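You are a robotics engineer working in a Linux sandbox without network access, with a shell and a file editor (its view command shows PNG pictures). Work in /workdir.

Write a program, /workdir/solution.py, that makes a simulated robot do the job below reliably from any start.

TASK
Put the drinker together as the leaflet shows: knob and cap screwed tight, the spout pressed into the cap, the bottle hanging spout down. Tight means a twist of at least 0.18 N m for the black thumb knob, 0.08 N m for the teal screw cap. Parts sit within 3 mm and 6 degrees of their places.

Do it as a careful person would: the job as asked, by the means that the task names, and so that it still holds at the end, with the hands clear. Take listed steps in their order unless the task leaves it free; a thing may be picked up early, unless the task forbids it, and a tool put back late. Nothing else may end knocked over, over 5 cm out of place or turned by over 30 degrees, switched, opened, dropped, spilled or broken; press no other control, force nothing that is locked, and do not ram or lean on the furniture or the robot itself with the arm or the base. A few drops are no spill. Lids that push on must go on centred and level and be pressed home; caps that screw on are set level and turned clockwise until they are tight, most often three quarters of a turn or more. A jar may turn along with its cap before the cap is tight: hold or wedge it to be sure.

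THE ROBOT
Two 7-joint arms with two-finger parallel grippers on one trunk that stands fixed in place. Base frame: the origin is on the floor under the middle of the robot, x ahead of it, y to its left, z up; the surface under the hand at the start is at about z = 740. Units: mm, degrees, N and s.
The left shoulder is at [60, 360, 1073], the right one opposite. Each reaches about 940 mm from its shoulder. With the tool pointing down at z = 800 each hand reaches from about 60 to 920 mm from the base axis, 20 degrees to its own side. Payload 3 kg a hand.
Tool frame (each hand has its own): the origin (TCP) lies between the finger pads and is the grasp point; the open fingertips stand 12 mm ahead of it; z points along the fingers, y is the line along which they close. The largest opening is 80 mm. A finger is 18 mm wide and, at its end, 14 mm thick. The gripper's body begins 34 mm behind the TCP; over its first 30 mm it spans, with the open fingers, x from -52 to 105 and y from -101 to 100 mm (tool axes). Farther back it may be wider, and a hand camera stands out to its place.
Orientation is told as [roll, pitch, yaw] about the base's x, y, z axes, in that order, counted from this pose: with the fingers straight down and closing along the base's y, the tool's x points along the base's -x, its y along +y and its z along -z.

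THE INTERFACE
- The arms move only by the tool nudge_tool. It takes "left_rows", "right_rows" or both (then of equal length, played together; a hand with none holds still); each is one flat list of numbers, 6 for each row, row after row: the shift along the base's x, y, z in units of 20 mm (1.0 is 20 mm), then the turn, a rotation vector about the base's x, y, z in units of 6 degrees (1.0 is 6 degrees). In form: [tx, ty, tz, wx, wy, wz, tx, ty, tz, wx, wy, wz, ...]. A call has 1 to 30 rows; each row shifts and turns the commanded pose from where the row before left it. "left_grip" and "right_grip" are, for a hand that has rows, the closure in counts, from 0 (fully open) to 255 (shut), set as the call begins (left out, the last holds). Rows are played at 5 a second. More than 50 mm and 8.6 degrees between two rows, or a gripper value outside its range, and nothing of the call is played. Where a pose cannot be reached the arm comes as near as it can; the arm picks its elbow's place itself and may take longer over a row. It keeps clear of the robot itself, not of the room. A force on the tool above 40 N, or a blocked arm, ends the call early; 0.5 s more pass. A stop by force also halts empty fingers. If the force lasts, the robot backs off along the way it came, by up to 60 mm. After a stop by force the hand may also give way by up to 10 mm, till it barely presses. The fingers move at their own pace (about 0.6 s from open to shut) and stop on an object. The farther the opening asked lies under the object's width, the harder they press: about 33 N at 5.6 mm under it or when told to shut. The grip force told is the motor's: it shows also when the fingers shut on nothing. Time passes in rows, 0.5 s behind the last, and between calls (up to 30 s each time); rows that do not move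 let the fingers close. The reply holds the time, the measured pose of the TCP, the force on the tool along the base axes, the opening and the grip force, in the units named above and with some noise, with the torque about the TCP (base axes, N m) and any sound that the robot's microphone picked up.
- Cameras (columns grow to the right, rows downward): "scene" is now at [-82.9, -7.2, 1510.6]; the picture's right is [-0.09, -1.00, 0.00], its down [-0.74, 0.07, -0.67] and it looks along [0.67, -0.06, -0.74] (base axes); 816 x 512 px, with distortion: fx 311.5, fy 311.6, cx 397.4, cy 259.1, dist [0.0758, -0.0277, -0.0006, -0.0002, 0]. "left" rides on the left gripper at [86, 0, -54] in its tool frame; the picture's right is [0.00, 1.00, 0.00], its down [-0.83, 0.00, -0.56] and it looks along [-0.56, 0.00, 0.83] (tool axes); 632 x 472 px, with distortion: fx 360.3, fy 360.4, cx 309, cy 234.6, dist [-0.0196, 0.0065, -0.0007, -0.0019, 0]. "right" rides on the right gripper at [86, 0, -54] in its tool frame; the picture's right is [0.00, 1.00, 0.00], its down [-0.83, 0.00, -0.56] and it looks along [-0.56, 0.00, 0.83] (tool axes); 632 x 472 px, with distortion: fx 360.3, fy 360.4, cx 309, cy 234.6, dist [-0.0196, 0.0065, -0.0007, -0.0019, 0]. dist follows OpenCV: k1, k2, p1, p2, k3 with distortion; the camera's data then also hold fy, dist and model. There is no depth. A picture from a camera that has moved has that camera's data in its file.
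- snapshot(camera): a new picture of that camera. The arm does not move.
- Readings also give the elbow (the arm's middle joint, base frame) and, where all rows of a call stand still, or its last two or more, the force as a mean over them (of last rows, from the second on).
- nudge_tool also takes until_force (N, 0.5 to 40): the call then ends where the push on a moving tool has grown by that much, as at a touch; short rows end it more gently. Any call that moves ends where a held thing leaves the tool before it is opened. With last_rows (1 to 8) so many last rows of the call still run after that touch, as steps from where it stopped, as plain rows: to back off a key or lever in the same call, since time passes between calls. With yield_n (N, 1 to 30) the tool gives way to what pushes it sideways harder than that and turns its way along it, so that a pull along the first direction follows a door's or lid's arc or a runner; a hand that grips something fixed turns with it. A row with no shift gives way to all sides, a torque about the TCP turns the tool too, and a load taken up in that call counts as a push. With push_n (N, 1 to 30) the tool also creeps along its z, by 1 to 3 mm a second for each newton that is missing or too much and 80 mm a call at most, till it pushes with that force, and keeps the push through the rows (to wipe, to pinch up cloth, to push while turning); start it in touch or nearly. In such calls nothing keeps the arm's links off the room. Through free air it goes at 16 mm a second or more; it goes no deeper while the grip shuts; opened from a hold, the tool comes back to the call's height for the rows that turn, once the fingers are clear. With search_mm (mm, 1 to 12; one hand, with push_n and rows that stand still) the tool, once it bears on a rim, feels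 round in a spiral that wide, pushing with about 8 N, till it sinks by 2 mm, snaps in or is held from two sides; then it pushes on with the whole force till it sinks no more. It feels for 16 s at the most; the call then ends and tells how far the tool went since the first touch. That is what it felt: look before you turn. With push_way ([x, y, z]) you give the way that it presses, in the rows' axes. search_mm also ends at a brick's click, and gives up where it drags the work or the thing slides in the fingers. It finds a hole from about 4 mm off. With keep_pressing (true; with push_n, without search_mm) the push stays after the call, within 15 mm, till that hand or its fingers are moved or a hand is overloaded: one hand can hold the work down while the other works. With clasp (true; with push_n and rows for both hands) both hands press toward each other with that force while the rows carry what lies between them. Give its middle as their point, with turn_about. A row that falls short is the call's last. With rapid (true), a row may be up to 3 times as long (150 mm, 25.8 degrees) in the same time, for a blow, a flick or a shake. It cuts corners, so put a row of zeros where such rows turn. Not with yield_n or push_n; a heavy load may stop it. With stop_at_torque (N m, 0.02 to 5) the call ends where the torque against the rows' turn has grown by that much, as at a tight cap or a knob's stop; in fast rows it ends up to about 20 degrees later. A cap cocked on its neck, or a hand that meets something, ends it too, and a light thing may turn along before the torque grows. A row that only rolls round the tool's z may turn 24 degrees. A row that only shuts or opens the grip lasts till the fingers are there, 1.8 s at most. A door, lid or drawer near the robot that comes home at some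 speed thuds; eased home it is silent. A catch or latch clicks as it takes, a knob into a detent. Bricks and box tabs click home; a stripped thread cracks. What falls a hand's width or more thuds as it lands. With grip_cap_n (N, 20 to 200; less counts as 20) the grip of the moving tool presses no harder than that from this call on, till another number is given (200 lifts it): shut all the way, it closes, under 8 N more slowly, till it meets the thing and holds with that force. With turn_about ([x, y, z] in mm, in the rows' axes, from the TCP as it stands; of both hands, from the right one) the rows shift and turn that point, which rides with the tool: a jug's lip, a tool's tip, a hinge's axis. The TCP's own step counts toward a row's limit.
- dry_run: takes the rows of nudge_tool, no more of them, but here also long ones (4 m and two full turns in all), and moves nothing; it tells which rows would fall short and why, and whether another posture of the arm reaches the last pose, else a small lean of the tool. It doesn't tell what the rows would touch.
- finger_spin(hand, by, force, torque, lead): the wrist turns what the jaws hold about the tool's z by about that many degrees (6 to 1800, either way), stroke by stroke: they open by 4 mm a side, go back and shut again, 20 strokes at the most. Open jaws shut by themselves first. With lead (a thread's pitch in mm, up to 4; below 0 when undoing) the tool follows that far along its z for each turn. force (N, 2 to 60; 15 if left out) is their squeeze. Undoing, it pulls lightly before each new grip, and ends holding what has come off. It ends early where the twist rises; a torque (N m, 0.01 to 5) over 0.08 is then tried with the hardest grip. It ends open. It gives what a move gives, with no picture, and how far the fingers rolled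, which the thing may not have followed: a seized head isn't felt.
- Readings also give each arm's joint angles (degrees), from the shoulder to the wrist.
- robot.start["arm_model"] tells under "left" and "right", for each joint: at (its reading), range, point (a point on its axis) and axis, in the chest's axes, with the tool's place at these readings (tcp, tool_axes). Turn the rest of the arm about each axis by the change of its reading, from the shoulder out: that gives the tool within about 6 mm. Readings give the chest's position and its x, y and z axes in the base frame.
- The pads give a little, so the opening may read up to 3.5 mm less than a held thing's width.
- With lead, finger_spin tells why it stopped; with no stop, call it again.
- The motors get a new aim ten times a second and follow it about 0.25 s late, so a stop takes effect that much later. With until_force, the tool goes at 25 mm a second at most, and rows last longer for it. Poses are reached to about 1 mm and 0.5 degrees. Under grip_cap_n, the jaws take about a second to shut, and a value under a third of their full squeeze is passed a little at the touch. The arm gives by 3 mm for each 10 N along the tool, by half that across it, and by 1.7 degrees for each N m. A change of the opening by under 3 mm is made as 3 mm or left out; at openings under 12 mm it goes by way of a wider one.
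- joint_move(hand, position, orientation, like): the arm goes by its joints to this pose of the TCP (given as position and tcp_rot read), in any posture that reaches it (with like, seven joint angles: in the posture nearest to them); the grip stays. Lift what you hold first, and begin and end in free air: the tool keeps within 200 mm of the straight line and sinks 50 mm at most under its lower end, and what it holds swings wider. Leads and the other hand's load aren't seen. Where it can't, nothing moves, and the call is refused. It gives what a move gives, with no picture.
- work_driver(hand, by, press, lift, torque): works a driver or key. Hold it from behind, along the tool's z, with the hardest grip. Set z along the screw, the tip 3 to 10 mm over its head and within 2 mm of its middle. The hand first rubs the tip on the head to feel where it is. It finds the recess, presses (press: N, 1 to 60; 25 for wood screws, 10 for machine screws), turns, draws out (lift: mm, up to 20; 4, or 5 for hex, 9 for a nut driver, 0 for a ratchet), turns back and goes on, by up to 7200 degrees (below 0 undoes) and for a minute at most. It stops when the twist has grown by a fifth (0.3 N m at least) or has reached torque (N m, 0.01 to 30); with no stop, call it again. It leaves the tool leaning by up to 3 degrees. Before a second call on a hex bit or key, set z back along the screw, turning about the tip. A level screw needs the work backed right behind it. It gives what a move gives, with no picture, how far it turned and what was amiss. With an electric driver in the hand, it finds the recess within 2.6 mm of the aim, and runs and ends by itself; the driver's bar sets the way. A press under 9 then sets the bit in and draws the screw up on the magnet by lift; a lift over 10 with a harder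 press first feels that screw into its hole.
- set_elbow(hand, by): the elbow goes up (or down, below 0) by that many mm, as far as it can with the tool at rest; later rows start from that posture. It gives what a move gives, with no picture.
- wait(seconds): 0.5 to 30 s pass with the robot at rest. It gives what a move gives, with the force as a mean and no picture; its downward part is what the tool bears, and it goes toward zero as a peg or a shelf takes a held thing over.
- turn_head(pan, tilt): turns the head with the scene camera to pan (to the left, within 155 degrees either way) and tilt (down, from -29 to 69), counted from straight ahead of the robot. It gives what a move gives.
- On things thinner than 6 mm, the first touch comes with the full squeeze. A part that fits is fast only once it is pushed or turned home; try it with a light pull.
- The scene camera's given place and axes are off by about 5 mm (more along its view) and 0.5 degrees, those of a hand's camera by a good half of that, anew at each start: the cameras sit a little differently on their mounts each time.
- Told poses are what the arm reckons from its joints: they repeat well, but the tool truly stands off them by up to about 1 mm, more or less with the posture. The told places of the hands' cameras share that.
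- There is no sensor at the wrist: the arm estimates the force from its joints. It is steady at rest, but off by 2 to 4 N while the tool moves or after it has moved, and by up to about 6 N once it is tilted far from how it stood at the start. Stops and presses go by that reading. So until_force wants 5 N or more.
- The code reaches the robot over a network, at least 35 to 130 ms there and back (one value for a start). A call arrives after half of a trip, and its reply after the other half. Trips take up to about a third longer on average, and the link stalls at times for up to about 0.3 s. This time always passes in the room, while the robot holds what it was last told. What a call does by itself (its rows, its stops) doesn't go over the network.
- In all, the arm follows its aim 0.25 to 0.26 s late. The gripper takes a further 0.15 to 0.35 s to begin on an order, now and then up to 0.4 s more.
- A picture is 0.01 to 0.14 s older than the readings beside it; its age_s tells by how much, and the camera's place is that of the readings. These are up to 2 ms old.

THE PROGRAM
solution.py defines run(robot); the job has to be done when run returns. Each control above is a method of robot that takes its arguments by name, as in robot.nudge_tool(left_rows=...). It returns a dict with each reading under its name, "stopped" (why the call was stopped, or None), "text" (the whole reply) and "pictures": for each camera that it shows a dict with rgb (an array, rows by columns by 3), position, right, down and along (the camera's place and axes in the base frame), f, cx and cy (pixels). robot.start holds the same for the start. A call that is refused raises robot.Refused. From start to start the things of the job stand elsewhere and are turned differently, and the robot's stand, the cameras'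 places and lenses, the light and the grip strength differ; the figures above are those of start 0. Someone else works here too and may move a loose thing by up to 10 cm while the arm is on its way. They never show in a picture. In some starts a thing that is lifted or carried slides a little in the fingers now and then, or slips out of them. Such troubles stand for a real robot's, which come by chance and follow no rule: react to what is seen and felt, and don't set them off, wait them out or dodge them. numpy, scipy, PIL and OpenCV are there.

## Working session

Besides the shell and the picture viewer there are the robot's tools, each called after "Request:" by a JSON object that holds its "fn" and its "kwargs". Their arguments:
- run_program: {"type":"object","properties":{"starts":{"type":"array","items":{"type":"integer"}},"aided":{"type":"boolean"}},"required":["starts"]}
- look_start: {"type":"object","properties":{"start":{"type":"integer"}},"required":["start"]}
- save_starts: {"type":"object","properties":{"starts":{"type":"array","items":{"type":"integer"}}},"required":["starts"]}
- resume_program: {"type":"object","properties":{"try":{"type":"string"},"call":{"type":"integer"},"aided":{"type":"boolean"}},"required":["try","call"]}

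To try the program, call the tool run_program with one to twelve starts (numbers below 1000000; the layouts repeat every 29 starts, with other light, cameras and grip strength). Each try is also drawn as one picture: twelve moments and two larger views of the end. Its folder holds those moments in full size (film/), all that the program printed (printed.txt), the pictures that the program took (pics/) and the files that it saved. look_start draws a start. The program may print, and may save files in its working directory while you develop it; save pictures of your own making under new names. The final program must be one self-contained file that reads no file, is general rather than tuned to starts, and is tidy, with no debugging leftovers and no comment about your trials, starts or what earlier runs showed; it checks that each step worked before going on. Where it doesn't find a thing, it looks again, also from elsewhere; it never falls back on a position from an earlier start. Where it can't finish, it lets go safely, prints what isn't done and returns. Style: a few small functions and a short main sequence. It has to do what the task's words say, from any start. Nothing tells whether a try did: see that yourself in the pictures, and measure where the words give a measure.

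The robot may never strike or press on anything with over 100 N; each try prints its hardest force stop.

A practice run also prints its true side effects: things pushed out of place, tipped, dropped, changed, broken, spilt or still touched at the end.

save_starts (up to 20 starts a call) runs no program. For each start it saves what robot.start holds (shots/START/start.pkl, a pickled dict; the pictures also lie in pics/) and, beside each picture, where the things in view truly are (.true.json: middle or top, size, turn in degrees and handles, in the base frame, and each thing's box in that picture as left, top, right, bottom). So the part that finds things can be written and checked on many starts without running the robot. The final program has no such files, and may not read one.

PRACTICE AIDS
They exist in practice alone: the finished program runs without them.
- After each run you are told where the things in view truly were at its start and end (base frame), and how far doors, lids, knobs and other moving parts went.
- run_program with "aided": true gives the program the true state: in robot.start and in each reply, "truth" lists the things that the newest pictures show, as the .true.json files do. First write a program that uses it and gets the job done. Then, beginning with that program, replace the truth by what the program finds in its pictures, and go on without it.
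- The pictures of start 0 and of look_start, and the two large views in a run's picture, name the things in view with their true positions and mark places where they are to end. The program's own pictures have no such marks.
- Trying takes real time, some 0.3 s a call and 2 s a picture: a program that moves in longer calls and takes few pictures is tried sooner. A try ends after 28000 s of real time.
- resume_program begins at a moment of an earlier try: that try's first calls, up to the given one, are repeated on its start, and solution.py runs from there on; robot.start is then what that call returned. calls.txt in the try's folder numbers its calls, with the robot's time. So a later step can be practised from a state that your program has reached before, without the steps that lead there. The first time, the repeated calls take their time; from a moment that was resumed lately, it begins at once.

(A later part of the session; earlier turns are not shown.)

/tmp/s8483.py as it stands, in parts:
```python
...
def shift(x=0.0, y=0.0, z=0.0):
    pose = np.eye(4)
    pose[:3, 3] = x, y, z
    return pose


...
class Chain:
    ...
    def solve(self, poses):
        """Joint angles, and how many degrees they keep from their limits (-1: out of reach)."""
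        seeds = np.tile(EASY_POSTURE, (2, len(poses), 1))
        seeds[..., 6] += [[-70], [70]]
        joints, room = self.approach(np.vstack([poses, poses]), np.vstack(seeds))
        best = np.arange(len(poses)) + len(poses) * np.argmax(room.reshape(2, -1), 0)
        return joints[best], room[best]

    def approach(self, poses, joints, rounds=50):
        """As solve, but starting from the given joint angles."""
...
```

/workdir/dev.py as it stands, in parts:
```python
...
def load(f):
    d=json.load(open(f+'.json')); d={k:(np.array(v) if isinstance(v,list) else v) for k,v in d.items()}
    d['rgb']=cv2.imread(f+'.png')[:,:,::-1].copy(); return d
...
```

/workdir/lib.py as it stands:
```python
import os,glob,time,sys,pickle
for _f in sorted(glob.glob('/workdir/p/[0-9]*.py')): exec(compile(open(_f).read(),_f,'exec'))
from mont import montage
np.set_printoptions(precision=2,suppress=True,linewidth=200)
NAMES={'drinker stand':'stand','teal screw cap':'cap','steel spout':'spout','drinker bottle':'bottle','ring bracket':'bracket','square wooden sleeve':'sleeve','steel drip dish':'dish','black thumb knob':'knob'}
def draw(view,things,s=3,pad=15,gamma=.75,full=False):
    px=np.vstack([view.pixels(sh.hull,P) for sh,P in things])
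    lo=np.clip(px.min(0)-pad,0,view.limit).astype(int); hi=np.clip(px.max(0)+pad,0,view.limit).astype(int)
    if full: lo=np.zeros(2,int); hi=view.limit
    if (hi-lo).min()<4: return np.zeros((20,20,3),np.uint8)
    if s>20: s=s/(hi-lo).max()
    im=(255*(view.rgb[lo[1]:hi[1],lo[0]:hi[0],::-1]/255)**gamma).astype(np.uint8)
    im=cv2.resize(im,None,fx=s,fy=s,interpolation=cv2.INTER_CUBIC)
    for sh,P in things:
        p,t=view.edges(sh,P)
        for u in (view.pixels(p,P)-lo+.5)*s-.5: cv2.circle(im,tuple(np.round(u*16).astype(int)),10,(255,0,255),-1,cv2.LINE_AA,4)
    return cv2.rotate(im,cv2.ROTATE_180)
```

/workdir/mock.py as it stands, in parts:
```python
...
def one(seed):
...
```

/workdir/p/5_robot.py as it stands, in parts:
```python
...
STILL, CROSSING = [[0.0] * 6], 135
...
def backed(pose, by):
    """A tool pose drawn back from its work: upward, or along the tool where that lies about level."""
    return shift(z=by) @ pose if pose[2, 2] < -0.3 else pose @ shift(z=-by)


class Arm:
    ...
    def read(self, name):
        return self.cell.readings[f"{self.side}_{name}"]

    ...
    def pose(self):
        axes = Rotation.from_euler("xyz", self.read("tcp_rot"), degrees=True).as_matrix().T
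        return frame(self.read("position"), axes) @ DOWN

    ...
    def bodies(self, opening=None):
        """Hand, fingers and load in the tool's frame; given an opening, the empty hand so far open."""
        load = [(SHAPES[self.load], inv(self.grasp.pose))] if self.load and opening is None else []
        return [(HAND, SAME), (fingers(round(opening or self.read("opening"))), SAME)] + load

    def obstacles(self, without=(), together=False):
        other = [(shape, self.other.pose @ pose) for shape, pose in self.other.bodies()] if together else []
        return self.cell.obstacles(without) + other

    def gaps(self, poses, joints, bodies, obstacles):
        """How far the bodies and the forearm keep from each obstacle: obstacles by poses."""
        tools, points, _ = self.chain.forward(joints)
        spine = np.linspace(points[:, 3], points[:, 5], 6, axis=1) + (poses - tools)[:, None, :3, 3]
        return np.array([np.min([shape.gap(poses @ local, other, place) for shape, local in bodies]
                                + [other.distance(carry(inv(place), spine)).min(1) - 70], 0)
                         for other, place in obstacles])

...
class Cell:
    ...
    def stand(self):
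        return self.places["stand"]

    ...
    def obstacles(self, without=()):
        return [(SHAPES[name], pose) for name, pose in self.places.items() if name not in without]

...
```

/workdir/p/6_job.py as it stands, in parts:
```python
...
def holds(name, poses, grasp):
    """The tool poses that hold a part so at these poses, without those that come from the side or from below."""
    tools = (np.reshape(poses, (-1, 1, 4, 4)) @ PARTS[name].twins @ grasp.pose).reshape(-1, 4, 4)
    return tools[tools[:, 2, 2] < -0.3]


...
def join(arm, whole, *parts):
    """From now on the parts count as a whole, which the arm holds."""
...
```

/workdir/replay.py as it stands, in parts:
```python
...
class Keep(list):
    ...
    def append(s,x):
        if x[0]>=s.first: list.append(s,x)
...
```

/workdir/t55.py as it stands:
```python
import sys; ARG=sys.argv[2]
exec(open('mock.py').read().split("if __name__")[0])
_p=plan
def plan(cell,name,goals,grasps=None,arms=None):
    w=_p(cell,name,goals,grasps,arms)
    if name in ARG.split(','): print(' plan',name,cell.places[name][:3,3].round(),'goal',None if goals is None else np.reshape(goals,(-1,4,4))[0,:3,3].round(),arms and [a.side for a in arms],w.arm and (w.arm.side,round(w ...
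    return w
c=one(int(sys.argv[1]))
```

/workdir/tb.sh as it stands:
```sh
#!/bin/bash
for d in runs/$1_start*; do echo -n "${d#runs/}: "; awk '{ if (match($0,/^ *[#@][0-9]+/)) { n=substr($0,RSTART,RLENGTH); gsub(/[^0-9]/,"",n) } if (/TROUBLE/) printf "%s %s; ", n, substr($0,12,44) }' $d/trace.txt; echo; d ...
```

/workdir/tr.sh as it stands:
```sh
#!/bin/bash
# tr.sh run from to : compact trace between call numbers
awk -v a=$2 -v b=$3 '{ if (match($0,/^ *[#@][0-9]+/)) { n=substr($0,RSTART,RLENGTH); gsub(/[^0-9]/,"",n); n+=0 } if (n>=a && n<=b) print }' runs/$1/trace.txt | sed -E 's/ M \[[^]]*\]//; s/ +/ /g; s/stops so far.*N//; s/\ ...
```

Request:
{"fn": "run_program", "kwargs": {"starts": [130,131,138,133,140,141,142,143,144,145,146,147], "aided": true}}

```text
start 130: the program ran to its end; ended at 942 s after 449 calls; force stops 0; side effects: none; picture: runs/029_start130/film.png
truly, at the start (base frame, mm): steel drip dish middle [534.0, 261.0, 764.0], turned 4.0 degrees; square wooden sleeve middle [582.0, 351.0, 785.0], turned -73.0 degrees; ring bracket middle [535.0, 148.0, 766.0], turned -170.0 degrees; drinker bottle middle [677.0, -199.0, 807.0], turned 165.0 degrees; black thumb knob middle [669.0, 329.0, 765.0], turned -121.0 degrees; teal screw cap middle [701.0, 121.0, 769.0], turned 60.0 degrees; steel spout middle [767.0, -80.0, 765.0], turned -86.0 degrees; drinker stand middle [623.0, 10.0, 814.0], turned -90.0 degrees; drinker kit board middle [623.0, 10.0, 759.0], turned -90.0 degrees
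truly, at the end (base frame, mm): steel drip dish middle [607.0, 11.0, 778.0], turned -144.0 degrees; square wooden sleeve middle [661.0, 10.0, 799.0], turned 179.0 degrees; ring bracket middle [628.0, 10.0, 843.0], turned -91.0 degrees; drinker bottle middle [608.0, 10.0, 889.0], turned 117.0 degrees; black thumb knob middle [661.0, 10.0, 867.0], turned 168.0 degrees; steel spout middle [608.0, 10.0, 815.0], turned 163.0 degrees
Trouble: the fingers met something on their way to the dish
Trouble: the dish slipped out of the fingers
The drinker is put together.
real 1257s cpu 68s

start 131: the program ran to its end; ended at 956 s after 432 calls; force stops 0; side effects: none; picture: runs/029_start131/film.png
truly, at the start (base frame, mm): steel drip dish middle [502.0, -82.0, 764.0], turned -36.0 degrees; square wooden sleeve middle [757.0, -50.0, 785.0], turned -125.0 degrees; ring bracket middle [596.0, 189.0, 766.0], turned 57.0 degrees; drinker bottle middle [571.0, -255.0, 807.0], turned 53.0 degrees; black thumb knob middle [719.0, 15.0, 765.0], turned -61.0 degrees; teal screw cap middle [572.0, -192.0, 769.0], turned -117.0 degrees; steel spout middle [739.0, 100.0, 765.0], turned -162.0 degrees; drinker stand middle [623.0, 60.0, 814.0], turned -90.0 degrees; drinker kit board middle [623.0, 60.0, 759.0], turned -90.0 degrees
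truly, at the end (base frame, mm): steel drip dish middle [607.0, 60.0, 778.0], turned 38.0 degrees; square wooden sleeve middle [661.0, 59.0, 799.0], turned 179.0 degrees; ring bracket middle [628.0, 60.0, 843.0], turned -91.0 degrees; drinker bottle middle [607.0, 61.0, 889.0], turned -35.0 degrees; black thumb knob middle [661.0, 59.0, 867.0], turned 64.0 degrees; teal screw cap middle [607.0, 61.0, 840.0], turned -63.0 degrees; steel spout middle [607.0, 61.0, 815.0], turned -83.0 degrees
Trouble: the capped bottle slipped out of the fingers
The drinker is put together.
real 1263s cpu 68s

start 138: the program ran to its end; ended at 866 s after 399 calls; force stops 0; side effects: none; picture: runs/029_start138/film.png
truly, at the start (base frame, mm): steel drip dish middle [581.0, 335.0, 764.0], turned -80.0 degrees; square wooden sleeve middle [618.0, -96.0, 785.0], turned 65.0 degrees; ring bracket middle [635.0, 220.0, 766.0], turned -90.0 degrees; drinker bottle middle [691.0, -100.0, 807.0], turned -40.0 degrees; black thumb knob middle [447.0, 10.0, 765.0], turned -171.0 degrees; teal screw cap middle [445.0, -205.0, 769.0], turned -148.0 degrees; steel spout middle [548.0, -306.0, 765.0], turned -86.0 degrees; drinker stand middle [573.0, 10.0, 814.0], turned -90.0 degrees; drinker kit board middle [573.0, 10.0, 759.0], turned -90.0 degrees; drinker leaflet middle [865.0, 21.0, 873.0], turned -86.0 degrees
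truly, at the end (base frame, mm): steel drip dish middle [557.0, 11.0, 778.0], turned 159.0 degrees; square wooden sleeve middle [611.0, 9.0, 799.0], turned -1.0 degrees; ring bracket middle [578.0, 10.0, 843.0], turned -91.0 degrees; drinker bottle middle [558.0, 10.0, 889.0], turned 3.0 degrees; black thumb knob middle [611.0, 9.0, 867.0], turned 167.0 degrees; steel spout middle [558.0, 10.0, 815.0], turned 178.0 degrees
The drinker is put together.
real 1233s cpu 62s

start 133: the program ran to its end; ended at 918 s after 428 calls; force stops 0; side effects: none; picture: runs/029_start133/film.png
truly, at the start (base frame, mm): steel drip dish middle [794.0, -52.0, 764.0], turned -39.0 degrees; square wooden sleeve middle [610.0, 320.0, 785.0], turned 160.0 degrees; ring bracket middle [697.0, 360.0, 766.0], turned -151.0 degrees; drinker bottle middle [538.0, 90.0, 807.0], turned 147.0 degrees; black thumb knob middle [812.0, 31.0, 765.0], turned -99.0 degrees; teal screw cap middle [760.0, -284.0, 769.0], turned 143.0 degrees; steel spout middle [696.0, -167.0, 765.0], turned -47.0 degrees; drinker stand middle [673.0, 10.0, 814.0], turned -90.0 degrees; drinker kit board middle [673.0, 10.0, 759.0], turned -90.0 degrees
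truly, at the end (base frame, mm): steel drip dish middle [658.0, 10.0, 778.0], turned 108.0 degrees; square wooden sleeve middle [711.0, 10.0, 799.0], turned -90.0 degrees; ring bracket middle [679.0, 10.0, 843.0], turned -90.0 degrees; drinker bottle middle [658.0, 10.0, 889.0], turned 149.0 degrees; black thumb knob middle [711.0, 10.0, 867.0], turned -147.0 degrees
The drinker is put together.
real 1237s cpu 65s

start 140: the program ran to its end; ended at 854 s after 385 calls; force stops 0; side effects: none; picture: runs/029_start140/film.png
truly, at the start (base frame, mm): steel drip dish middle [463.0, -63.0, 764.0], turned 46.0 degrees; square wooden sleeve middle [466.0, 20.0, 785.0], turned 20.0 degrees; ring bracket middle [586.0, 82.0, 771.0], turned 158.0 degrees; drinker bottle middle [455.0, -197.0, 807.0], turned -68.0 degrees; black thumb knob middle [455.0, 180.0, 765.0], turned -74.0 degrees; teal screw cap middle [461.0, 111.0, 769.0], turned -80.0 degrees; steel spout middle [603.0, -379.0, 765.0], turned -95.0 degrees; drinker stand middle [573.0, -40.0, 814.0], turned -90.0 degrees; drinker kit board middle [573.0, -40.0, 759.0], turned -90.0 degrees; drinker leaflet middle [884.0, -71.0, 873.0], turned -91.0 degrees
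truly, at the end (base frame, mm): steel drip dish middle [557.0, -40.0, 778.0], turned 135.0 degrees; square wooden sleeve middle [611.0, -40.0, 799.0], turned -1.0 degrees; ring bracket middle [578.0, -40.0, 843.0], turned -91.0 degrees; drinker bottle middle [558.0, -40.0, 889.0], turned -5.0 degrees; black thumb knob middle [611.0, -40.0, 867.0], turned -131.0 degrees; steel spout middle [558.0, -40.0, 815.0], turned 75.0 degrees
The drinker is put together.
real 1139s cpu 64s

start 141: the program ran to its end; ended at 1063 s after 526 calls; force stops 0; side effects: none; picture: runs/029_start141/film.png
truly, at the start (base frame, mm): steel drip dish middle [588.0, 74.0, 764.0], turned -156.0 degrees; square wooden sleeve middle [464.0, 219.0, 785.0], turned -131.0 degrees; ring bracket middle [319.0, 173.0, 760.0], turned -59.0 degrees; drinker bottle middle [325.0, -13.0, 807.0], turned 147.0 degrees; black thumb knob middle [418.0, 295.0, 765.0], turned 83.0 degrees; teal screw cap middle [355.0, -146.0, 769.0], turned -134.0 degrees; steel spout middle [504.0, -112.0, 765.0], turned 67.0 degrees; drinker stand middle [473.0, 10.0, 814.0], turned -90.0 degrees; drinker kit board middle [473.0, 10.0, 759.0], turned -90.0 degrees; drinker leaflet middle [763.0, 99.0, 873.0], turned -91.0 degrees
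truly, at the end (base frame, mm): steel drip dish middle [456.0, 9.0, 778.0], turned 86.0 degrees; ring bracket middle [478.0, 10.0, 843.0], turned -90.0 degrees; drinker bottle middle [458.0, 10.0, 889.0], turned -161.0 degrees; black thumb knob middle [511.0, 10.0, 867.0], turned 15.0 degrees; steel spout middle [458.0, 10.0, 815.0], turned 138.0 degrees
Trouble: the cap is no longer where it was
The drinker is put together.
real 1408s cpu 97s

start 142: the program ran to its end; ended at 813 s after 364 calls; force stops 0; side effects: none; picture: runs/029_start142/film.png
truly, at the start (base frame, mm): steel drip dish middle [583.0, 61.0, 764.0], turned 6.0 degrees; square wooden sleeve middle [554.0, 132.0, 785.0], turned 60.0 degrees; ring bracket middle [603.0, 303.0, 766.0], turned -179.0 degrees; drinker bottle middle [674.0, -208.0, 807.0], turned 132.0 degrees; black thumb knob middle [516.0, 52.0, 765.0], turned -92.0 degrees; teal screw cap middle [444.0, -181.0, 769.0], turned 62.0 degrees; steel spout middle [488.0, -123.0, 765.0], turned 67.0 degrees; drinker stand middle [573.0, -40.0, 814.0], turned -90.0 degrees; drinker kit board middle [573.0, -40.0, 759.0], turned -90.0 degrees; drinker leaflet middle [879.0, 12.0, 873.0], turned -84.0 degrees
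truly, at the end (base frame, mm): steel drip dish middle [556.0, -41.0, 778.0], turned -23.0 degrees; square wooden sleeve middle [610.0, -40.0, 799.0], turned 0.0 degrees; ring bracket middle [578.0, -40.0, 843.0], turned -90.0 degrees; drinker bottle middle [557.0, -41.0, 889.0], turned 146.0 degrees; black thumb knob middle [611.0, -40.0, 867.0], turned -161.0 degrees; steel spout middle [557.0, -41.0, 815.0], turned 79.0 degrees
The drinker is put together.
real 1123s cpu 61s

start 143: the program ran to its end; ended at 807 s after 365 calls; force stops 0; side effects: none; picture: runs/029_start143/film.png
truly, at the start (base frame, mm): steel drip dish middle [682.0, 0.0, 764.0], turned 162.0 degrees; square wooden sleeve middle [629.0, 380.0, 785.0], turned 87.0 degrees; ring bracket middle [544.0, 198.0, 766.0], turned 54.0 degrees; drinker bottle middle [609.0, -272.0, 807.0], turned 45.0 degrees; black thumb knob middle [546.0, -34.0, 765.0], turned -113.0 degrees; teal screw cap middle [634.0, -109.0, 769.0], turned 135.0 degrees; steel spout middle [507.0, -188.0, 765.0], turned -164.0 degrees; drinker stand middle [573.0, 60.0, 814.0], turned -90.0 degrees; drinker kit board middle [573.0, 60.0, 759.0], turned -90.0 degrees; drinker leaflet middle [889.0, 39.0, 873.0], turned -97.0 degrees
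truly, at the end (base frame, mm): steel drip dish middle [558.0, 60.0, 778.0], turned -65.0 degrees; square wooden sleeve middle [611.0, 60.0, 799.0], turned 89.0 degrees; ring bracket middle [578.0, 60.0, 843.0], turned -91.0 degrees; drinker bottle middle [557.0, 60.0, 889.0], turned -106.0 degrees; black thumb knob middle [611.0, 59.0, 867.0], turned 147.0 degrees; steel spout middle [557.0, 60.0, 815.0], turned 175.0 degrees
The drinker is put together.
real 1072s cpu 53s

start 144: the program ran to its end; ended at 907 s after 431 calls; force stops 0; side effects: none; picture: runs/029_start144/film.png
truly, at the start (base frame, mm): steel drip dish middle [611.0, 73.0, 764.0], turned 146.0 degrees; square wooden sleeve middle [493.0, 10.0, 785.0], turned -45.0 degrees; ring bracket middle [451.0, 208.0, 773.0], turned 88.0 degrees; drinker bottle middle [653.0, -281.0, 807.0], turned -20.0 degrees; black thumb knob middle [667.0, -19.0, 765.0], turned -112.0 degrees; teal screw cap middle [599.0, -358.0, 769.0], turned 122.0 degrees; steel spout middle [405.0, -312.0, 765.0], turned 30.0 degrees; drinker leaflet middle [817.0, -5.0, 873.0], turned -95.0 degrees; drinker stand middle [523.0, -90.0, 814.0], turned -90.0 degrees; drinker kit board middle [523.0, -90.0, 759.0], turned -90.0 degrees
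truly, at the end (base frame, mm): steel drip dish middle [507.0, -90.0, 778.0], turned 30.0 degrees; square wooden sleeve middle [561.0, -90.0, 799.0], turned -91.0 degrees; ring bracket middle [528.0, -89.0, 843.0], turned -91.0 degrees; drinker bottle middle [508.0, -89.0, 889.0], turned -80.0 degrees; black thumb knob middle [561.0, -91.0, 867.0], turned -137.0 degrees; steel spout middle [508.0, -89.0, 815.0], turned 77.0 degrees
The drinker is put together.
real 1268s cpu 71s

start 145: the program ran to its end; ended at 1229 s after 568 calls; force stops 0; side effects: none; picture: runs/029_start145/film.png
truly, at the start (base frame, mm): steel drip dish middle [686.0, 183.0, 764.0], turned -135.0 degrees; square wooden sleeve middle [541.0, 263.0, 785.0], turned 131.0 degrees; ring bracket middle [526.0, 191.0, 773.0], turned 78.0 degrees; drinker bottle middle [448.0, -219.0, 807.0], turned 101.0 degrees; black thumb knob middle [688.0, -54.0, 765.0], turned 35.0 degrees; teal screw cap middle [631.0, -295.0, 769.0], turned 88.0 degrees; steel spout middle [590.0, -360.0, 765.0], turned -142.0 degrees; drinker stand middle [573.0, -40.0, 814.0], turned -90.0 degrees; drinker kit board middle [573.0, -40.0, 759.0], turned -90.0 degrees; drinker leaflet middle [875.0, -81.0, 873.0], turned -96.0 degrees
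truly, at the end (base frame, mm): steel drip dish middle [557.0, -40.0, 778.0], turned 14.0 degrees; square wooden sleeve middle [611.0, -41.0, 799.0], turned -1.0 degrees; ring bracket middle [578.0, -40.0, 843.0], turned -91.0 degrees; drinker bottle middle [558.0, -40.0, 889.0], turned 169.0 degrees; black thumb knob middle [611.0, -41.0, 867.0], turned 10.0 degrees; steel spout middle [558.0, -40.0, 815.0], turned 73.0 degrees
Trouble: the dish slipped out of the fingers
Trouble: the dish slipped out of the fingers
Trouble: the sleeve slipped out of the fingers
Trouble: the bracket slipped out of the fingers
Trouble: the knob does not come tight
The drinker is put together.
real 1579s cpu 101s

start 146: the program ran to its end; ended at 917 s after 422 calls; force stops 0; side effects: none; picture: runs/029_start146/film.png
truly, at the start (base frame, mm): steel drip dish middle [434.0, 132.0, 764.0], turned 58.0 degrees; square wooden sleeve middle [404.0, -116.0, 785.0], turned -90.0 degrees; ring bracket middle [592.0, 300.0, 766.0], turned -96.0 degrees; drinker bottle middle [461.0, -187.0, 807.0], turned -41.0 degrees; black thumb knob middle [619.0, -47.0, 765.0], turned -31.0 degrees; teal screw cap middle [388.0, 47.0, 769.0], turned 22.0 degrees; steel spout middle [657.0, -209.0, 765.0], turned 23.0 degrees; drinker stand middle [523.0, -40.0, 814.0], turned -90.0 degrees; drinker kit board middle [523.0, -40.0, 759.0], turned -90.0 degrees; drinker leaflet middle [832.0, -20.0, 873.0], turned -96.0 degrees
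truly, at the end (base frame, mm): steel drip dish middle [508.0, -41.0, 778.0], turned -46.0 degrees; square wooden sleeve middle [561.0, -41.0, 799.0], turned 180.0 degrees; ring bracket middle [529.0, -40.0, 843.0], turned -91.0 degrees; drinker bottle middle [507.0, -40.0, 889.0], turned -12.0 degrees; black thumb knob middle [561.0, -41.0, 867.0], turned -54.0 degrees; steel spout middle [507.0, -40.0, 815.0], turned 120.0 degrees
Trouble: the spout is no longer where it was
The drinker is put together.
real 1295s cpu 76s

start 147: the program ran to its end; ended at 840 s after 394 calls; force stops 0; side effects: none; picture: runs/029_start147/film.png
truly, at the start (base frame, mm): steel drip dish middle [454.0, 42.0, 764.0], turned -76.0 degrees; square wooden sleeve middle [619.0, -171.0, 785.0], turned -112.0 degrees; ring bracket middle [478.0, 249.0, 766.0], turned -64.0 degrees; drinker bottle middle [465.0, -106.0, 807.0], turned -60.0 degrees; black thumb knob middle [707.0, 212.0, 765.0], turned 126.0 degrees; teal screw cap middle [669.0, -11.0, 769.0], turned -162.0 degrees; steel spout middle [445.0, -19.0, 765.0], turned 105.0 degrees; drinker stand middle [573.0, 10.0, 814.0], turned -90.0 degrees; drinker kit board middle [573.0, 10.0, 759.0], turned -90.0 degrees; drinker leaflet middle [861.0, 27.0, 873.0], turned -96.0 degrees
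truly, at the end (base frame, mm): steel drip dish middle [558.0, 11.0, 778.0], turned -167.0 degrees; square wooden sleeve middle [611.0, 9.0, 799.0], turned -1.0 degrees; ring bracket middle [578.0, 10.0, 843.0], turned -91.0 degrees; drinker bottle middle [558.0, 11.0, 889.0], turned 36.0 degrees; black thumb knob middle [611.0, 9.0, 867.0], turned 86.0 degrees; steel spout middle [558.0, 11.0, 815.0], turned 113.0 degrees
The drinker is put together.
real 1178s cpu 66s
```

```bash
cd /workdir && cat m0.txt m1.txt | wc -l; cat m0.txt m1.txt | grep -E 'T:|FAIL|unreach|Error|: [3-9]' | cut -c1-300 | head -30; ./tb.sh 029 | grep -E '130|145'
```

```text
95
63 [573.  10.] OK 205 69s {'T:there is no room to set the sleeve down': 1}
66 [673. 110.] OK 210 60s {'T:there is no room to set the sleeve down': 1}
71 [673. -40.] OK 231 28s {'T:there is no room to set the sleeve down': 1, 're-knob': 1}
79 [473. 110.] FAIL press the spout into the cap 218 82s {'re-bottle': 1, 're-spout': 10, 'T:there is no way to take the spout': 10}
101 [523. 110.] OK 205 37s {'T:there is no room to set the sleeve down': 1}
147 [473. 110.] OK 188 22s {"unreach right [ 440.  -84. 1138.] [ 30.  -0. -90.] in ['press_spout', 'withdraw', 'line', 'play']": 1}
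029_start130: 58 the fingers met something on their way to th; 87 the dish slipped out of the fingers; 
029_start145: 63 the dish slipped out of the fingers; 90 the dish slipped out of the fingers; 157 the sleeve slipped out of the fingers; 227 the bracket slipped out of the fingers; 326 the knob does not come tight; 
```

```bash
cd /workdir && ./tr.sh 029_start130 50 60 220; ./tr.sh 029_start145 312 356 260 | grep -v 'judge \(bottle\|cap\|spout\) n1 v2'; export OMP_NUM_THREADS=1; timeout 200 python3 t55.py 79 spout 2>&1 | head -4
```

```text
 @51 judge dish n5 v2 score 0.41 err [-0. 0.2 -0.4] tilt 0/0 at [534. 261. 764.]
 plan dish left cost 7.4 w39 at [0.5 0. 18.5] dir [-0.2 0. -1. ]
 #52 nudge l [549. 290.7 906.1] [0.1 4.9 -119.9] F [-0.7 0. -0.9] op 49.4 {'left_grip': 98} 
 #53 joint l [534.4 261.1 891.9] [0.1 9. -14.7] F [0.6 2.3 -1.9] op 49.4 
 #54 joint l [534.5 261.1 805.3] [0.1 9.1 -14.8] F [-0.2 1.2 1. ] op 49.4 
 @56 judge dish n1 v1 score 0.35 err [0.4 0.3 -0.2] tilt 0/0 at [534. 261. 764.]
 #57 joint l [535.2 260.9 796.9] [0.1 9.1 -14.8] F [0.1 0.1 1.4] op 49.4 
 #58 nudge l [535. 261.1 781.3] [0.2 9. -14.8] F [-0.4 2. 1.9] op 49.4 {'until_force': 8} row 6: touch
!! TROUBLE the fingers met something on their way to the dish
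 #59 nudge l [535.1 260.9 781.7] [0. 8.8 -14.8] F [-0.4 2.1 2.7] op 59.4 {'left_grip': 65} 
 #60 nudge r [519.8 -394.9 1107. ] [0. 0.2 0. ] F [1.6 0.1 -0.2] op 79.8 {'right_grip': 0} 
 #312 joint r [611.4 -39.9 902.6] [0.1 -0.1 45.1] F [-0.3 1.4 1.1] op 36.2 
 #313 nudge r [611.8 -39.9 880.5] [0.1 -0.1 45.1] F [0.9 1.1 1.3] op 36.2 {'until_force': 8} 
 #314 nudge r [611.8 -39.2 880.5] [0.1 -0.1 45.1] F [0.5 2.9 1.1] op 25.1 {'right_grip': 255} 
 #315 finge r [612.6 -40.3 878.2] [0.4 -0.2 44.9] F [0.6 0. -0.7] op 39.0 {'by': 720, 'torque': 0.24, 'lead': 1} fingers rolled: 720.0 | strokes: 6
 #316 finge r [611.6 -40.1 875.5] [0.9 -0.4 45. ] F [-0.7 1.5 -1.6] op 38.9 {'by': 720, 'torque': 0.24, 'lead': 1} fingers rolled: 720.0 | strokes: 6
 #317 finge r [611.8 -40. 874.3] [1.5 0. 44.1] F [-1.6 0.6 0.1] op 38.9 {'by': 720, 'torque': 0.24, 'lead': 1} fingers rolled: 720.0 | strokes: 6
 #318 finge r [611.4 -41.1 874.2] [-0.9 1.8 -63.8] F [0. 1.2 -1.1] op 38.9 {'by': 720, 'torque': 0.24, 'lead': 1} fingers rolled: 619.0 | strokes: 8
 #319 finge r [611.5 -40.9 874.2] [-1.8 1. -93.9] F [-0.1 -0.7 -1.5] op 39.0 {'by': 30, 'torque': 0.3, 'lead': 1} fingers rolled: 30.0 | strokes: 1
 #320 nudge r [611. -40.7 903.7] [-1.7 1. -93.8] F [0.1 -1.1 -2.2] op 39.0 
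 #321 joint r [582.9 -56.6 1017.6] [0. 4.8 30.1] F [0.7 -0.2 -0.9] op 39.0 
 #324 joint r [641.6 -56.9 1018. ] [0.2 5. 150.1] F [-1.6 0.7 -1.4] op 39.0 
 @326 judge knob n2 v2 score 0.31 err [0.3 0.7 1.3] tilt 0/0 at [611. -41. 867.]
!! TROUBLE the knob does not come tight
 #327 nudge l [520.1 380.1 1107.8] [-0.1 0.1 0. ] F [-1.2 -0.5 1.2] op 47.9 {'left_grip': 102} 
 #328 nudge r [641.5 -56.9 1018.2] [0.2 5. 150. ] F [-1.6 0.4 -1.5] op 49.0 {'right_grip': 98} 
 #329 joint r [519.7 -419.4 1108.2] [-0.1 -0.2 0. ] F [0. 0.6 -0.8] op 49.0 
 #330 joint l [611.2 140.3 1144.9] [0.2 21.8 0.3] F [0.4 -0.1 1.2] op 47.9 
 #333 joint r [612. -218.6 1144.6] [-0.1 22.2 -0.2] F [-0.9 -0.9 0.3] op 49.0 
 @335 judge knob n1 v2 score 0.41 err [0.2 1.4 -0.8] tilt 1/0 at [611. -41. 867.]
 #336 joint l [520.3 380.7 1107.9] [0. 0.2 0. ] F [-0.4 -2. 0.9] op 47.9 
 #337 joint r [582.7 -56.6 1012.2] [0.1 5.2 29.8] F [0.1 -1.1 -0.8] op 49.0 
 #340 joint r [641.1 -57.2 1013.1] [-0.1 4.9 150.1] F [-0.4 1.3 -1.2] op 49.0 
 @342 judge knob n13 v2 score 0.23 err [0.3 0.9 1. ] tilt 0/0 at [611. -41. 867.]
 plan knob right cost 7.7 w26 at [-0. 0. 15.] dir [0. 0. -1.]
 #343 nudge r [641.1 -57.2 1013. ] [-0.1 4.9 150. ] F [-0.3 1.3 -1.6] op 36.0 {'right_grip': 140} 
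 #344 joint r [611.2 -39.5 904.5] [0. -0.1 -0.9] F [-0.2 -0.1 -1.2] op 36.0 
 @346 judge knob n1 v1 score 0.35 err [0.2 0.4 1.2] tilt 0/0 at [611. -41. 867.]
 #347 joint r [611.5 -40.7 897. ] [0. -0.1 -0.8] F [-0.5 0. -2.3] op 36.0 
 #348 nudge r [611.4 -40.6 875.4] [0. -0.1 -0.8] F [0.3 1.2 1.4] op 36.0 {'until_force': 8} 
 #349 nudge r [611.6 -40.3 874.3] [0.1 -0.1 -0.9] F [0.1 2.4 0.9] op 24.8 {'right_grip': 255} 
 #350 finge r [612. -40.4 874.4] [0.1 -0.2 -5.5] F [-0.8 0.5 -0.7] op 38.9 {'by': 720, 'torque': 0.24, 'lead': 1} fingers rolled: 2.0 | strokes: 2 | stopped: the twist at the wrist rose to the torque asked for
 #351 finge r [611.8 -40.5 874.6] [0.1 -0.1 -35.4] F [0. 0.6 0. ] op 38.9 {'by': 30, 'torque': 0.3, 'lead': 1} fingers rolled: 30.0 | strokes: 1
 #352 nudge r [611.5 -40.8 904.3] [0.1 -0.1 -35.4] F [0.1 -0.1 -1.6] op 38.9 
 #353 joint r [582.2 -57.1 1012.1] [0. 4.8 30. ] F [-0.4 -0.1 -0.7] op 38.9 
 #356 joint r [640.7 -56.9 1012.3] [0.2 4.9 150.1] F [-1.4 1.2 -0.9] op 38.9 
 plan spout [568.  97. 765.] goal None None None
 plan spout [568.  97. 765.] goal [502. -50. 765.] None None
 plan spout [568.  97. 765.] goal None None None
 plan spout [568.  97. 765.] goal None None None
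```

```bash
cd /workdir && python3 - <<'E'
import pickle
for run in('029_start143','029_start142'):
  log=pickle.load(open(f'runs/{run}/log.pkl','rb'))
  last={}
  for i,(n,k,r) in enumerate(log):
    if isinstance(r,str): continue
    for t in r.get('truth') or []: last[t['name']]=t
    if n=='finger_spin':
        print(i,k,[x for x in r['text'].split('\n') if x.startswith(('fingers','strokes','stopped','heard'))],r[k['hand']+'_moment'],[(t['name'][:9],t['yaw'],t['centre']) for t in r.get('truth') or [] if 'knob' in t['name'] or 'cap' in t['name']])
  print(last['black thumb knob'])
E
ls runs/029_start143; cat runs/029_start143/*.txt | grep -i -E 'knob|turn' | grep -v judge | tail -5 | cut -c1-300
```

```text
207 {'hand': 'left', 'by': 720, 'torque': 0.24, 'lead': 1} ['fingers rolled: 720.0', 'strokes: 5'] [0.14, -0.24, -0.05] [('black thu', 172.0, [611.0, 60.0, 871.0]), ('teal scre', 135.0, [634.0, -109.0, 769.0])]
208 {'hand': 'left', 'by': 720, 'torque': 0.24, 'lead': 1} ['fingers rolled: 720.0', 'strokes: 5'] [0.09, -0.29, 0.16] [('black thu', 175.0, [611.0, 60.0, 869.0]), ('teal scre', 135.0, [634.0, -109.0, 769.0])]
209 {'hand': 'left', 'by': 720, 'torque': 0.24, 'lead': 1} ['fingers rolled: 720.0', 'strokes: 5'] [-0.04, -0.32, -0.03] [('black thu', 178.0, [611.0, 60.0, 867.0]), ('teal scre', 135.0, [634.0, -109.0, 769.0])]
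210 {'hand': 'left', 'by': 720, 'torque': 0.24, 'lead': 1} ['fingers rolled: 11.0', 'strokes: 2', 'stopped: the twist at the wrist rose to the torque asked for'] [0.31, -0.18, -0.05] [('black thu', 155.0, [611.0, 60.0, 867.0]), ('teal scre', 135.0, [634.0, -109.0, 769.0])]
211 {'hand': 'left', 'by': 30, 'torque': 0.3, 'lead': 1} ['fingers rolled: 1.0', 'strokes: 2', 'stopped: the twist at the wrist rose to the torque asked for'] [0.17, -0.14, 0.07] [('black thu', 147.0, [611.0, 59.0, 867.0]), ('teal scre', 135.0, [634.0, -109.0, 769.0])]
269 {'hand': 'right', 'by': 450, 'torque': 0.1, 'lead': 3} ['fingers rolled: 450.0', 'strokes: 4'] [0.16, 0.0, 0.03] [('black thu', 147.0, [611.0, 59.0, 867.0]), ('teal scre', 42.0, [608.0, -272.0, 860.0])]
290 {'hand': 'right', 'by': 1080, 'torque': 0.18, 'lead': 3} ['fingers rolled: 553.0', 'strokes: 5', 'stopped: the twist at the wrist rose to the torque asked for'] [0.06, 0.21, -0.79] [('black thu', 147.0, [611.0, 59.0, 867.0]), ('teal scre', -180.0, [544.0, -143.0, 1023.0])]
{'name': 'black thumb knob', 'centre': [611.0, 59.0, 867.0], 'size': [26.0, 26.0, 17.0], 'yaw': 147.0, 'tilt': 0, 'foot_top_z': [859.0, 876.0]}
204 {'hand': 'right', 'by': 720, 'torque': 0.24, 'lead': 1} ['fingers rolled: 720.0', 'strokes: 6'] [0.16, 0.06, 0.02] [('black thu', -137.0, [611.0, -40.0, 871.0]), ('teal scre', 62.0, [444.0, -181.0, 769.0])]
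205 {'hand': 'right', 'by': 720, 'torque': 0.24, 'lead': 1} ['fingers rolled: 720.0', 'strokes: 6'] [0.04, 0.17, 0.06] [('black thu', -137.0, [611.0, -40.0, 869.0]), ('teal scre', 62.0, [444.0, -181.0, 769.0])]
206 {'hand': 'right', 'by': 720, 'torque': 0.24, 'lead': 1} ['fingers rolled: 720.0', 'strokes: 6'] [-0.04, 0.15, 0.14] [('black thu', -139.0, [611.0, -40.0, 867.0]), ('teal scre', 62.0, [444.0, -181.0, 769.0])]
207 {'hand': 'right', 'by': 720, 'torque': 0.24, 'lead': 1} ['fingers rolled: 32.0', 'strokes: 2', 'stopped: the twist at the wrist rose to the torque asked for'] [0.07, 0.04, 0.01] [('black thu', -154.0, [611.0, -40.0, 867.0]), ('teal scre', 62.0, [444.0, -181.0, 769.0])]
208 {'hand': 'right', 'by': 30, 'torque': 0.3, 'lead': 1} ['fingers rolled: 1.0', 'strokes: 2', 'stopped: the twist at the wrist rose to the torque asked for'] [0.09, 0.16, -0.06] [('black thu', -161.0, [611.0, -40.0, 867.0]), ('teal scre', 62.0, [444.0, -181.0, 769.0])]
266 {'hand': 'right', 'by': 450, 'torque': 0.1, 'lead': 3} ['fingers rolled: 450.0', 'strokes: 4'] [0.07, 0.01, 0.12] [('black thu', -161.0, [611.0, -40.0, 867.0]), ('teal scre', -149.0, [676.0, -211.0, 860.0])]
286 {'hand': 'right', 'by': 1080, 'torque': 0.18, 'lead': 3} ['fingers rolled: 552.0', 'strokes: 5', 'stopped: the twist at the wrist rose to the torque asked for'] [0.79, 0.38, 0.27] [('black thu', -161.0, [611.0, -40.0, 867.0]), ('teal scre', 0.0, [543.0, 56.0, 1020.0])]
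{'name': 'black thumb knob', 'centre': [611.0, -40.0, 867.0], 'size': [26.0, 26.0, 17.0], 'yaw': -161.0, 'tilt': 0, 'foot_top_z': [859.0, 876.0]}
calls.txt
film
film.png
log.pkl
pics
printed.txt
solution.py
trace.txt
 in hand shut bottle: origin [ -0.3   0.1 -27. ] change [ 0.4  0.1 -0. ] turn [ 0.2 -0.5  0. ]
 in hand spout: origin [28.8 -0.   6. ] change [ 0.1 -0.  -0.1] turn [0.  0.3 0. ]
 in hand whole bottle: origin [  0.   0. -27.] change [ 0.3 -0.1  0.1] turn [-0.1 -0.2 -0. ]
 in hand whole bottle: origin [  0.    0.  -26.9] change [ 0. -0.  0.] turn [-0.  0. -0.]
 in hand whole bottle: origin [  0.   -0.  -26.9] change [-0. -0.  0.] turn [-0.  0. -0.]
```

```bash
cd /workdir && python3 - <<'E'
import pickle,glob,re
for run in sorted(glob.glob('runs/02[89]_*')):
  log=pickle.load(open(f'{run}/log.pkl','rb'))
  out=[];prev=None
  for i,(n,k,r) in enumerate(log):
    if isinstance(r,str): continue
    y=[t['yaw'] for t in r.get('truth') or [] if 'knob' in t['name']]
    if n=='finger_spin' and k['lead']==1:
        roll=re.search(r'rolled: ([\d.]+)',r['text']).group(1)
        d=(prev-y[0]+180)%360-180 if y and prev is not None else None
        if not(roll=='720.0' and d is not None and abs(d)<12): out.append(f"{k['torque']}:roll{float(roll):.0f}{'T' if 'twist at' in r['text'] else ''} d{d}")
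    if y: prev=y[0]
  print(run[5:],' | '.join(out))
E
```

```text
028_start126 0.24:roll12T d22.0 | 0.3:roll2T d6.0
028_start127 0.24:roll11T d15.0 | 0.3:roll2T d6.0
028_start129 0.24:roll11T d18.0 | 0.3:roll1T d7.0
028_start130 
028_start131 0.24:roll11T d18.0 | 0.3:roll30 d4.0
028_start132 0.24:roll27T d21.0 | 0.3:roll1T d5.0
028_start133 0.24:roll2T d13.0 | 0.3:roll2T d4.0
028_start134 0.24:roll28T d23.0 | 0.3:roll30 d9.0
028_start135 0.24:roll234T d36.0 | 0.3:roll30 d0.0
028_start136 0.24:roll2T d11.0 | 0.3:roll1T d7.0
028_start138 0.24:roll32T d19.0 | 0.3:roll30 d1.0
028_start139 0.24:roll1T d11.0 | 0.3:roll30 d1.0
029_start130 0.24:roll31T d19.0 | 0.3:roll1T d6.0
029_start131 0.24:roll11T d21.0 | 0.3:roll1T d4.0
029_start133 0.24:roll11T d26.0 | 0.3:roll30 d0.0
029_start138 0.24:roll2T d12.0 | 0.3:roll30 d2.0
029_start140 0.24:roll27T d15.0 | 0.3:roll1T d10.0
029_start141 0.24:roll11T d23.0 | 0.3:roll1T d6.0
029_start142 0.24:roll32T d15.0 | 0.3:roll1T d7.0
029_start143 0.24:roll11T d23.0 | 0.3:roll1T d8.0
029_start144 0.24:roll689T d9.0 | 0.3:roll30 d8.0
029_start145 0.24:roll619 d18.0 | 0.3:roll30 d0.0 | 0.24:roll2T d1.0 | 0.3:roll30 d0.0
029_start146 0.24:roll11T d20.0 | 0.3:roll30 d3.0
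029_start147 0.24:roll12T d26.0 | 0.3:roll2T d7.0
```

```bash
cd /workdir && python3 - <<'E'
import pickle
log=pickle.load(open('runs/029_start145/log.pkl','rb'))
print(log[318][2]['text']); print({k:v for k,v in log[318][2].items() if k in('stopped','heard')})
E
grep -h "finge" runs/0[12]*/trace.txt | grep -o "stopped: .*" | cut -c1-90 | sort | uniq -c; grep -h "finge" runs/02*/trace.txt | grep -v stopped | grep -o "'by'.*" | grep -v -E "720.0|450.0|rolled: 30.0" | cut -c1-120
```

```text
time_s: 724.8
left_position: [520.1, 380.1, 1107.9]
left_tcp_rot: [-0.1, 0.1, 0.0]
left_ft_force: [0.9, -0.4, 1.2]
left_mean force: [0.89, -0.38, 1.25]
left_moment: [0.05, 0.29, 0.05]
left_opening: 37.8
left_gripper_force: 0.1
left_joint angles: [-1.7, -16.5, -0.8, 131.1, -0.2, 65.5, -2.3]
left_elbow: [48.8, 360.9, 1399.0]
right_position: [611.4, -41.1, 874.2]
right_tcp_rot: [-0.9, 1.8, -63.8]
right_ft_force: [0.0, 1.2, -1.1]
right_mean force: [0.15, 1.4, -1.19]
right_moment: [0.02, 0.03, 0.13]
right_opening: 38.9
right_gripper_force: 0.1
right_joint angles: [34.6, 30.0, -5.2, 106.9, 6.4, 44.2, 89.2]
right_elbow: [253.1, -236.0, 1305.9]
chest position: [0.1, 0.1, 1072.9]
chest axes: [[1.0, 0.0, 0.0], [0.0, 1.0, 0.0], [0.0, 0.0, 1.0]]
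head pan, tilt: [1.4, 48.8]
fingers rolled: 619.0
strokes: 8
{'stopped': None}
      1 stopped: the grip shut on nothing
    160 stopped: the twist at the wrist rose to the torque asked for
'by': 500, 'torque': 0.16, 'lead': 4} fingers rolled: 500.0 | strokes: 4
'by': 500, 'torque': 0.16, 'lead': 4} fingers rolled: 500.0 | strokes: 4
'by': 45, 'torque': 0.45, 'lead': 3} fingers rolled: 45.0 | strokes: 2
'by': 720, 'torque': 0.24, 'lead': 1} fingers rolled: 619.0 | strokes: 8
```

```bash
cd /workdir && cat > t56.py <<'E'
import sys; ARG=sys.argv[1]
exec(open('mock.py').read().split("if __name__")[0])
_s=setting
def setting(arm,name,goals,grasp):
    t=_s(arm,name,goals,grasp)
    if t is None and name=='sleeve':
        for dz in (0,2):
            T=shift(z=dz)@holds(name,goals,grasp); j,room=arm.chain.solve(T)
            raised = np.array([shift(z=max(0, arm.cell.stand[2, 3] + CROSSING - pose[2, 3])) @ pose for pose in T])
            print(arm.side,dz,grasp.pose[:3,2],grasp.pose[:3,3],room,arm.chain.approach(raised,j,20)[1],[arm.gaps(np.array([backed(t,by) for by in (0,10,24,45,75,120)]),np.tile(q,(6,1)),arm.bodies(34),arm.obstacles()).min().round(1) for t,q in zip(T,j)],j[:,6],file=sys.stderr)
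    return t
c=one(int(ARG))
E
export OMP_NUM_THREADS=1; timeout 100 python3 t56.py 63 2>&1 | head & timeout 100 python3 t56.py 101 2>&1 | head; wait; cat m0.txt m1.txt | wc -l;  cat m0.txt m1.txt | grep -E 'T:|FAIL|unreach|Error|: [3-9]' | cut -c1-300 | head -30
```

```text
left 0 [-0.5  -0.   -0.87] [ 3.   0.  52.2] [61.02 24.75 11.24 50.55] [67.71 28.16  8.42 56.77] [np.float64(-4.9), np.float64(1.3), np.float64(1.3), np.float64(-4.8)] [ 16.4   56.77 -68.1  -35.96]
left 2 [-0.5  -0.   -0.87] [ 3.   0.  52.2] [61.24 24.78 11.1  50.72] [67.71 28.14  8.41 56.77] [np.float64(-3.2), np.float64(0.3), np.float64(0.3), np.float64(-3.8)] [ 16.43  57.08 -68.48 -36.07]
101 [523. 110.] OK 205 40s {'T:there is no room to set the sleeve down': 1}
right 0 [-0.5  -0.   -0.87] [ 3.   0.  52.2] [42.84 48.63 17.29 25.26] [48.6  54.82 18.45 28.72] [np.float64(1.3), np.float64(1.3), np.float64(1.3), np.float64(1.3)] [ 24.94 -38.57 -81.86  72.5 ]
right 2 [-0.5  -0.   -0.87] [ 3.   0.  52.2] [43.03 48.83 17.25 25.3 ] [48.6  54.82 18.41 28.69] [np.float64(0.3), np.float64(0.3), np.float64(0.3), np.float64(0.3)] [ 24.97 -38.63 -82.16  72.75]
63 [573.  10.] OK 205 42s {'T:there is no room to set the sleeve down': 1}
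95
63 [573.  10.] OK 205 69s {'T:there is no room to set the sleeve down': 1}
66 [673. 110.] OK 210 60s {'T:there is no room to set the sleeve down': 1}
71 [673. -40.] OK 231 28s {'T:there is no room to set the sleeve down': 1, 're-knob': 1}
79 [473. 110.] FAIL press the spout into the cap 218 82s {'re-bottle': 1, 're-spout': 10, 'T:there is no way to take the spout': 10}
101 [523. 110.] OK 205 37s {'T:there is no room to set the sleeve down': 1}
147 [473. 110.] OK 188 22s {"unreach right [ 440.  -84. 1138.] [ 30.  -0. -90.] in ['press_spout', 'withdraw', 'line', 'play']": 1}
```

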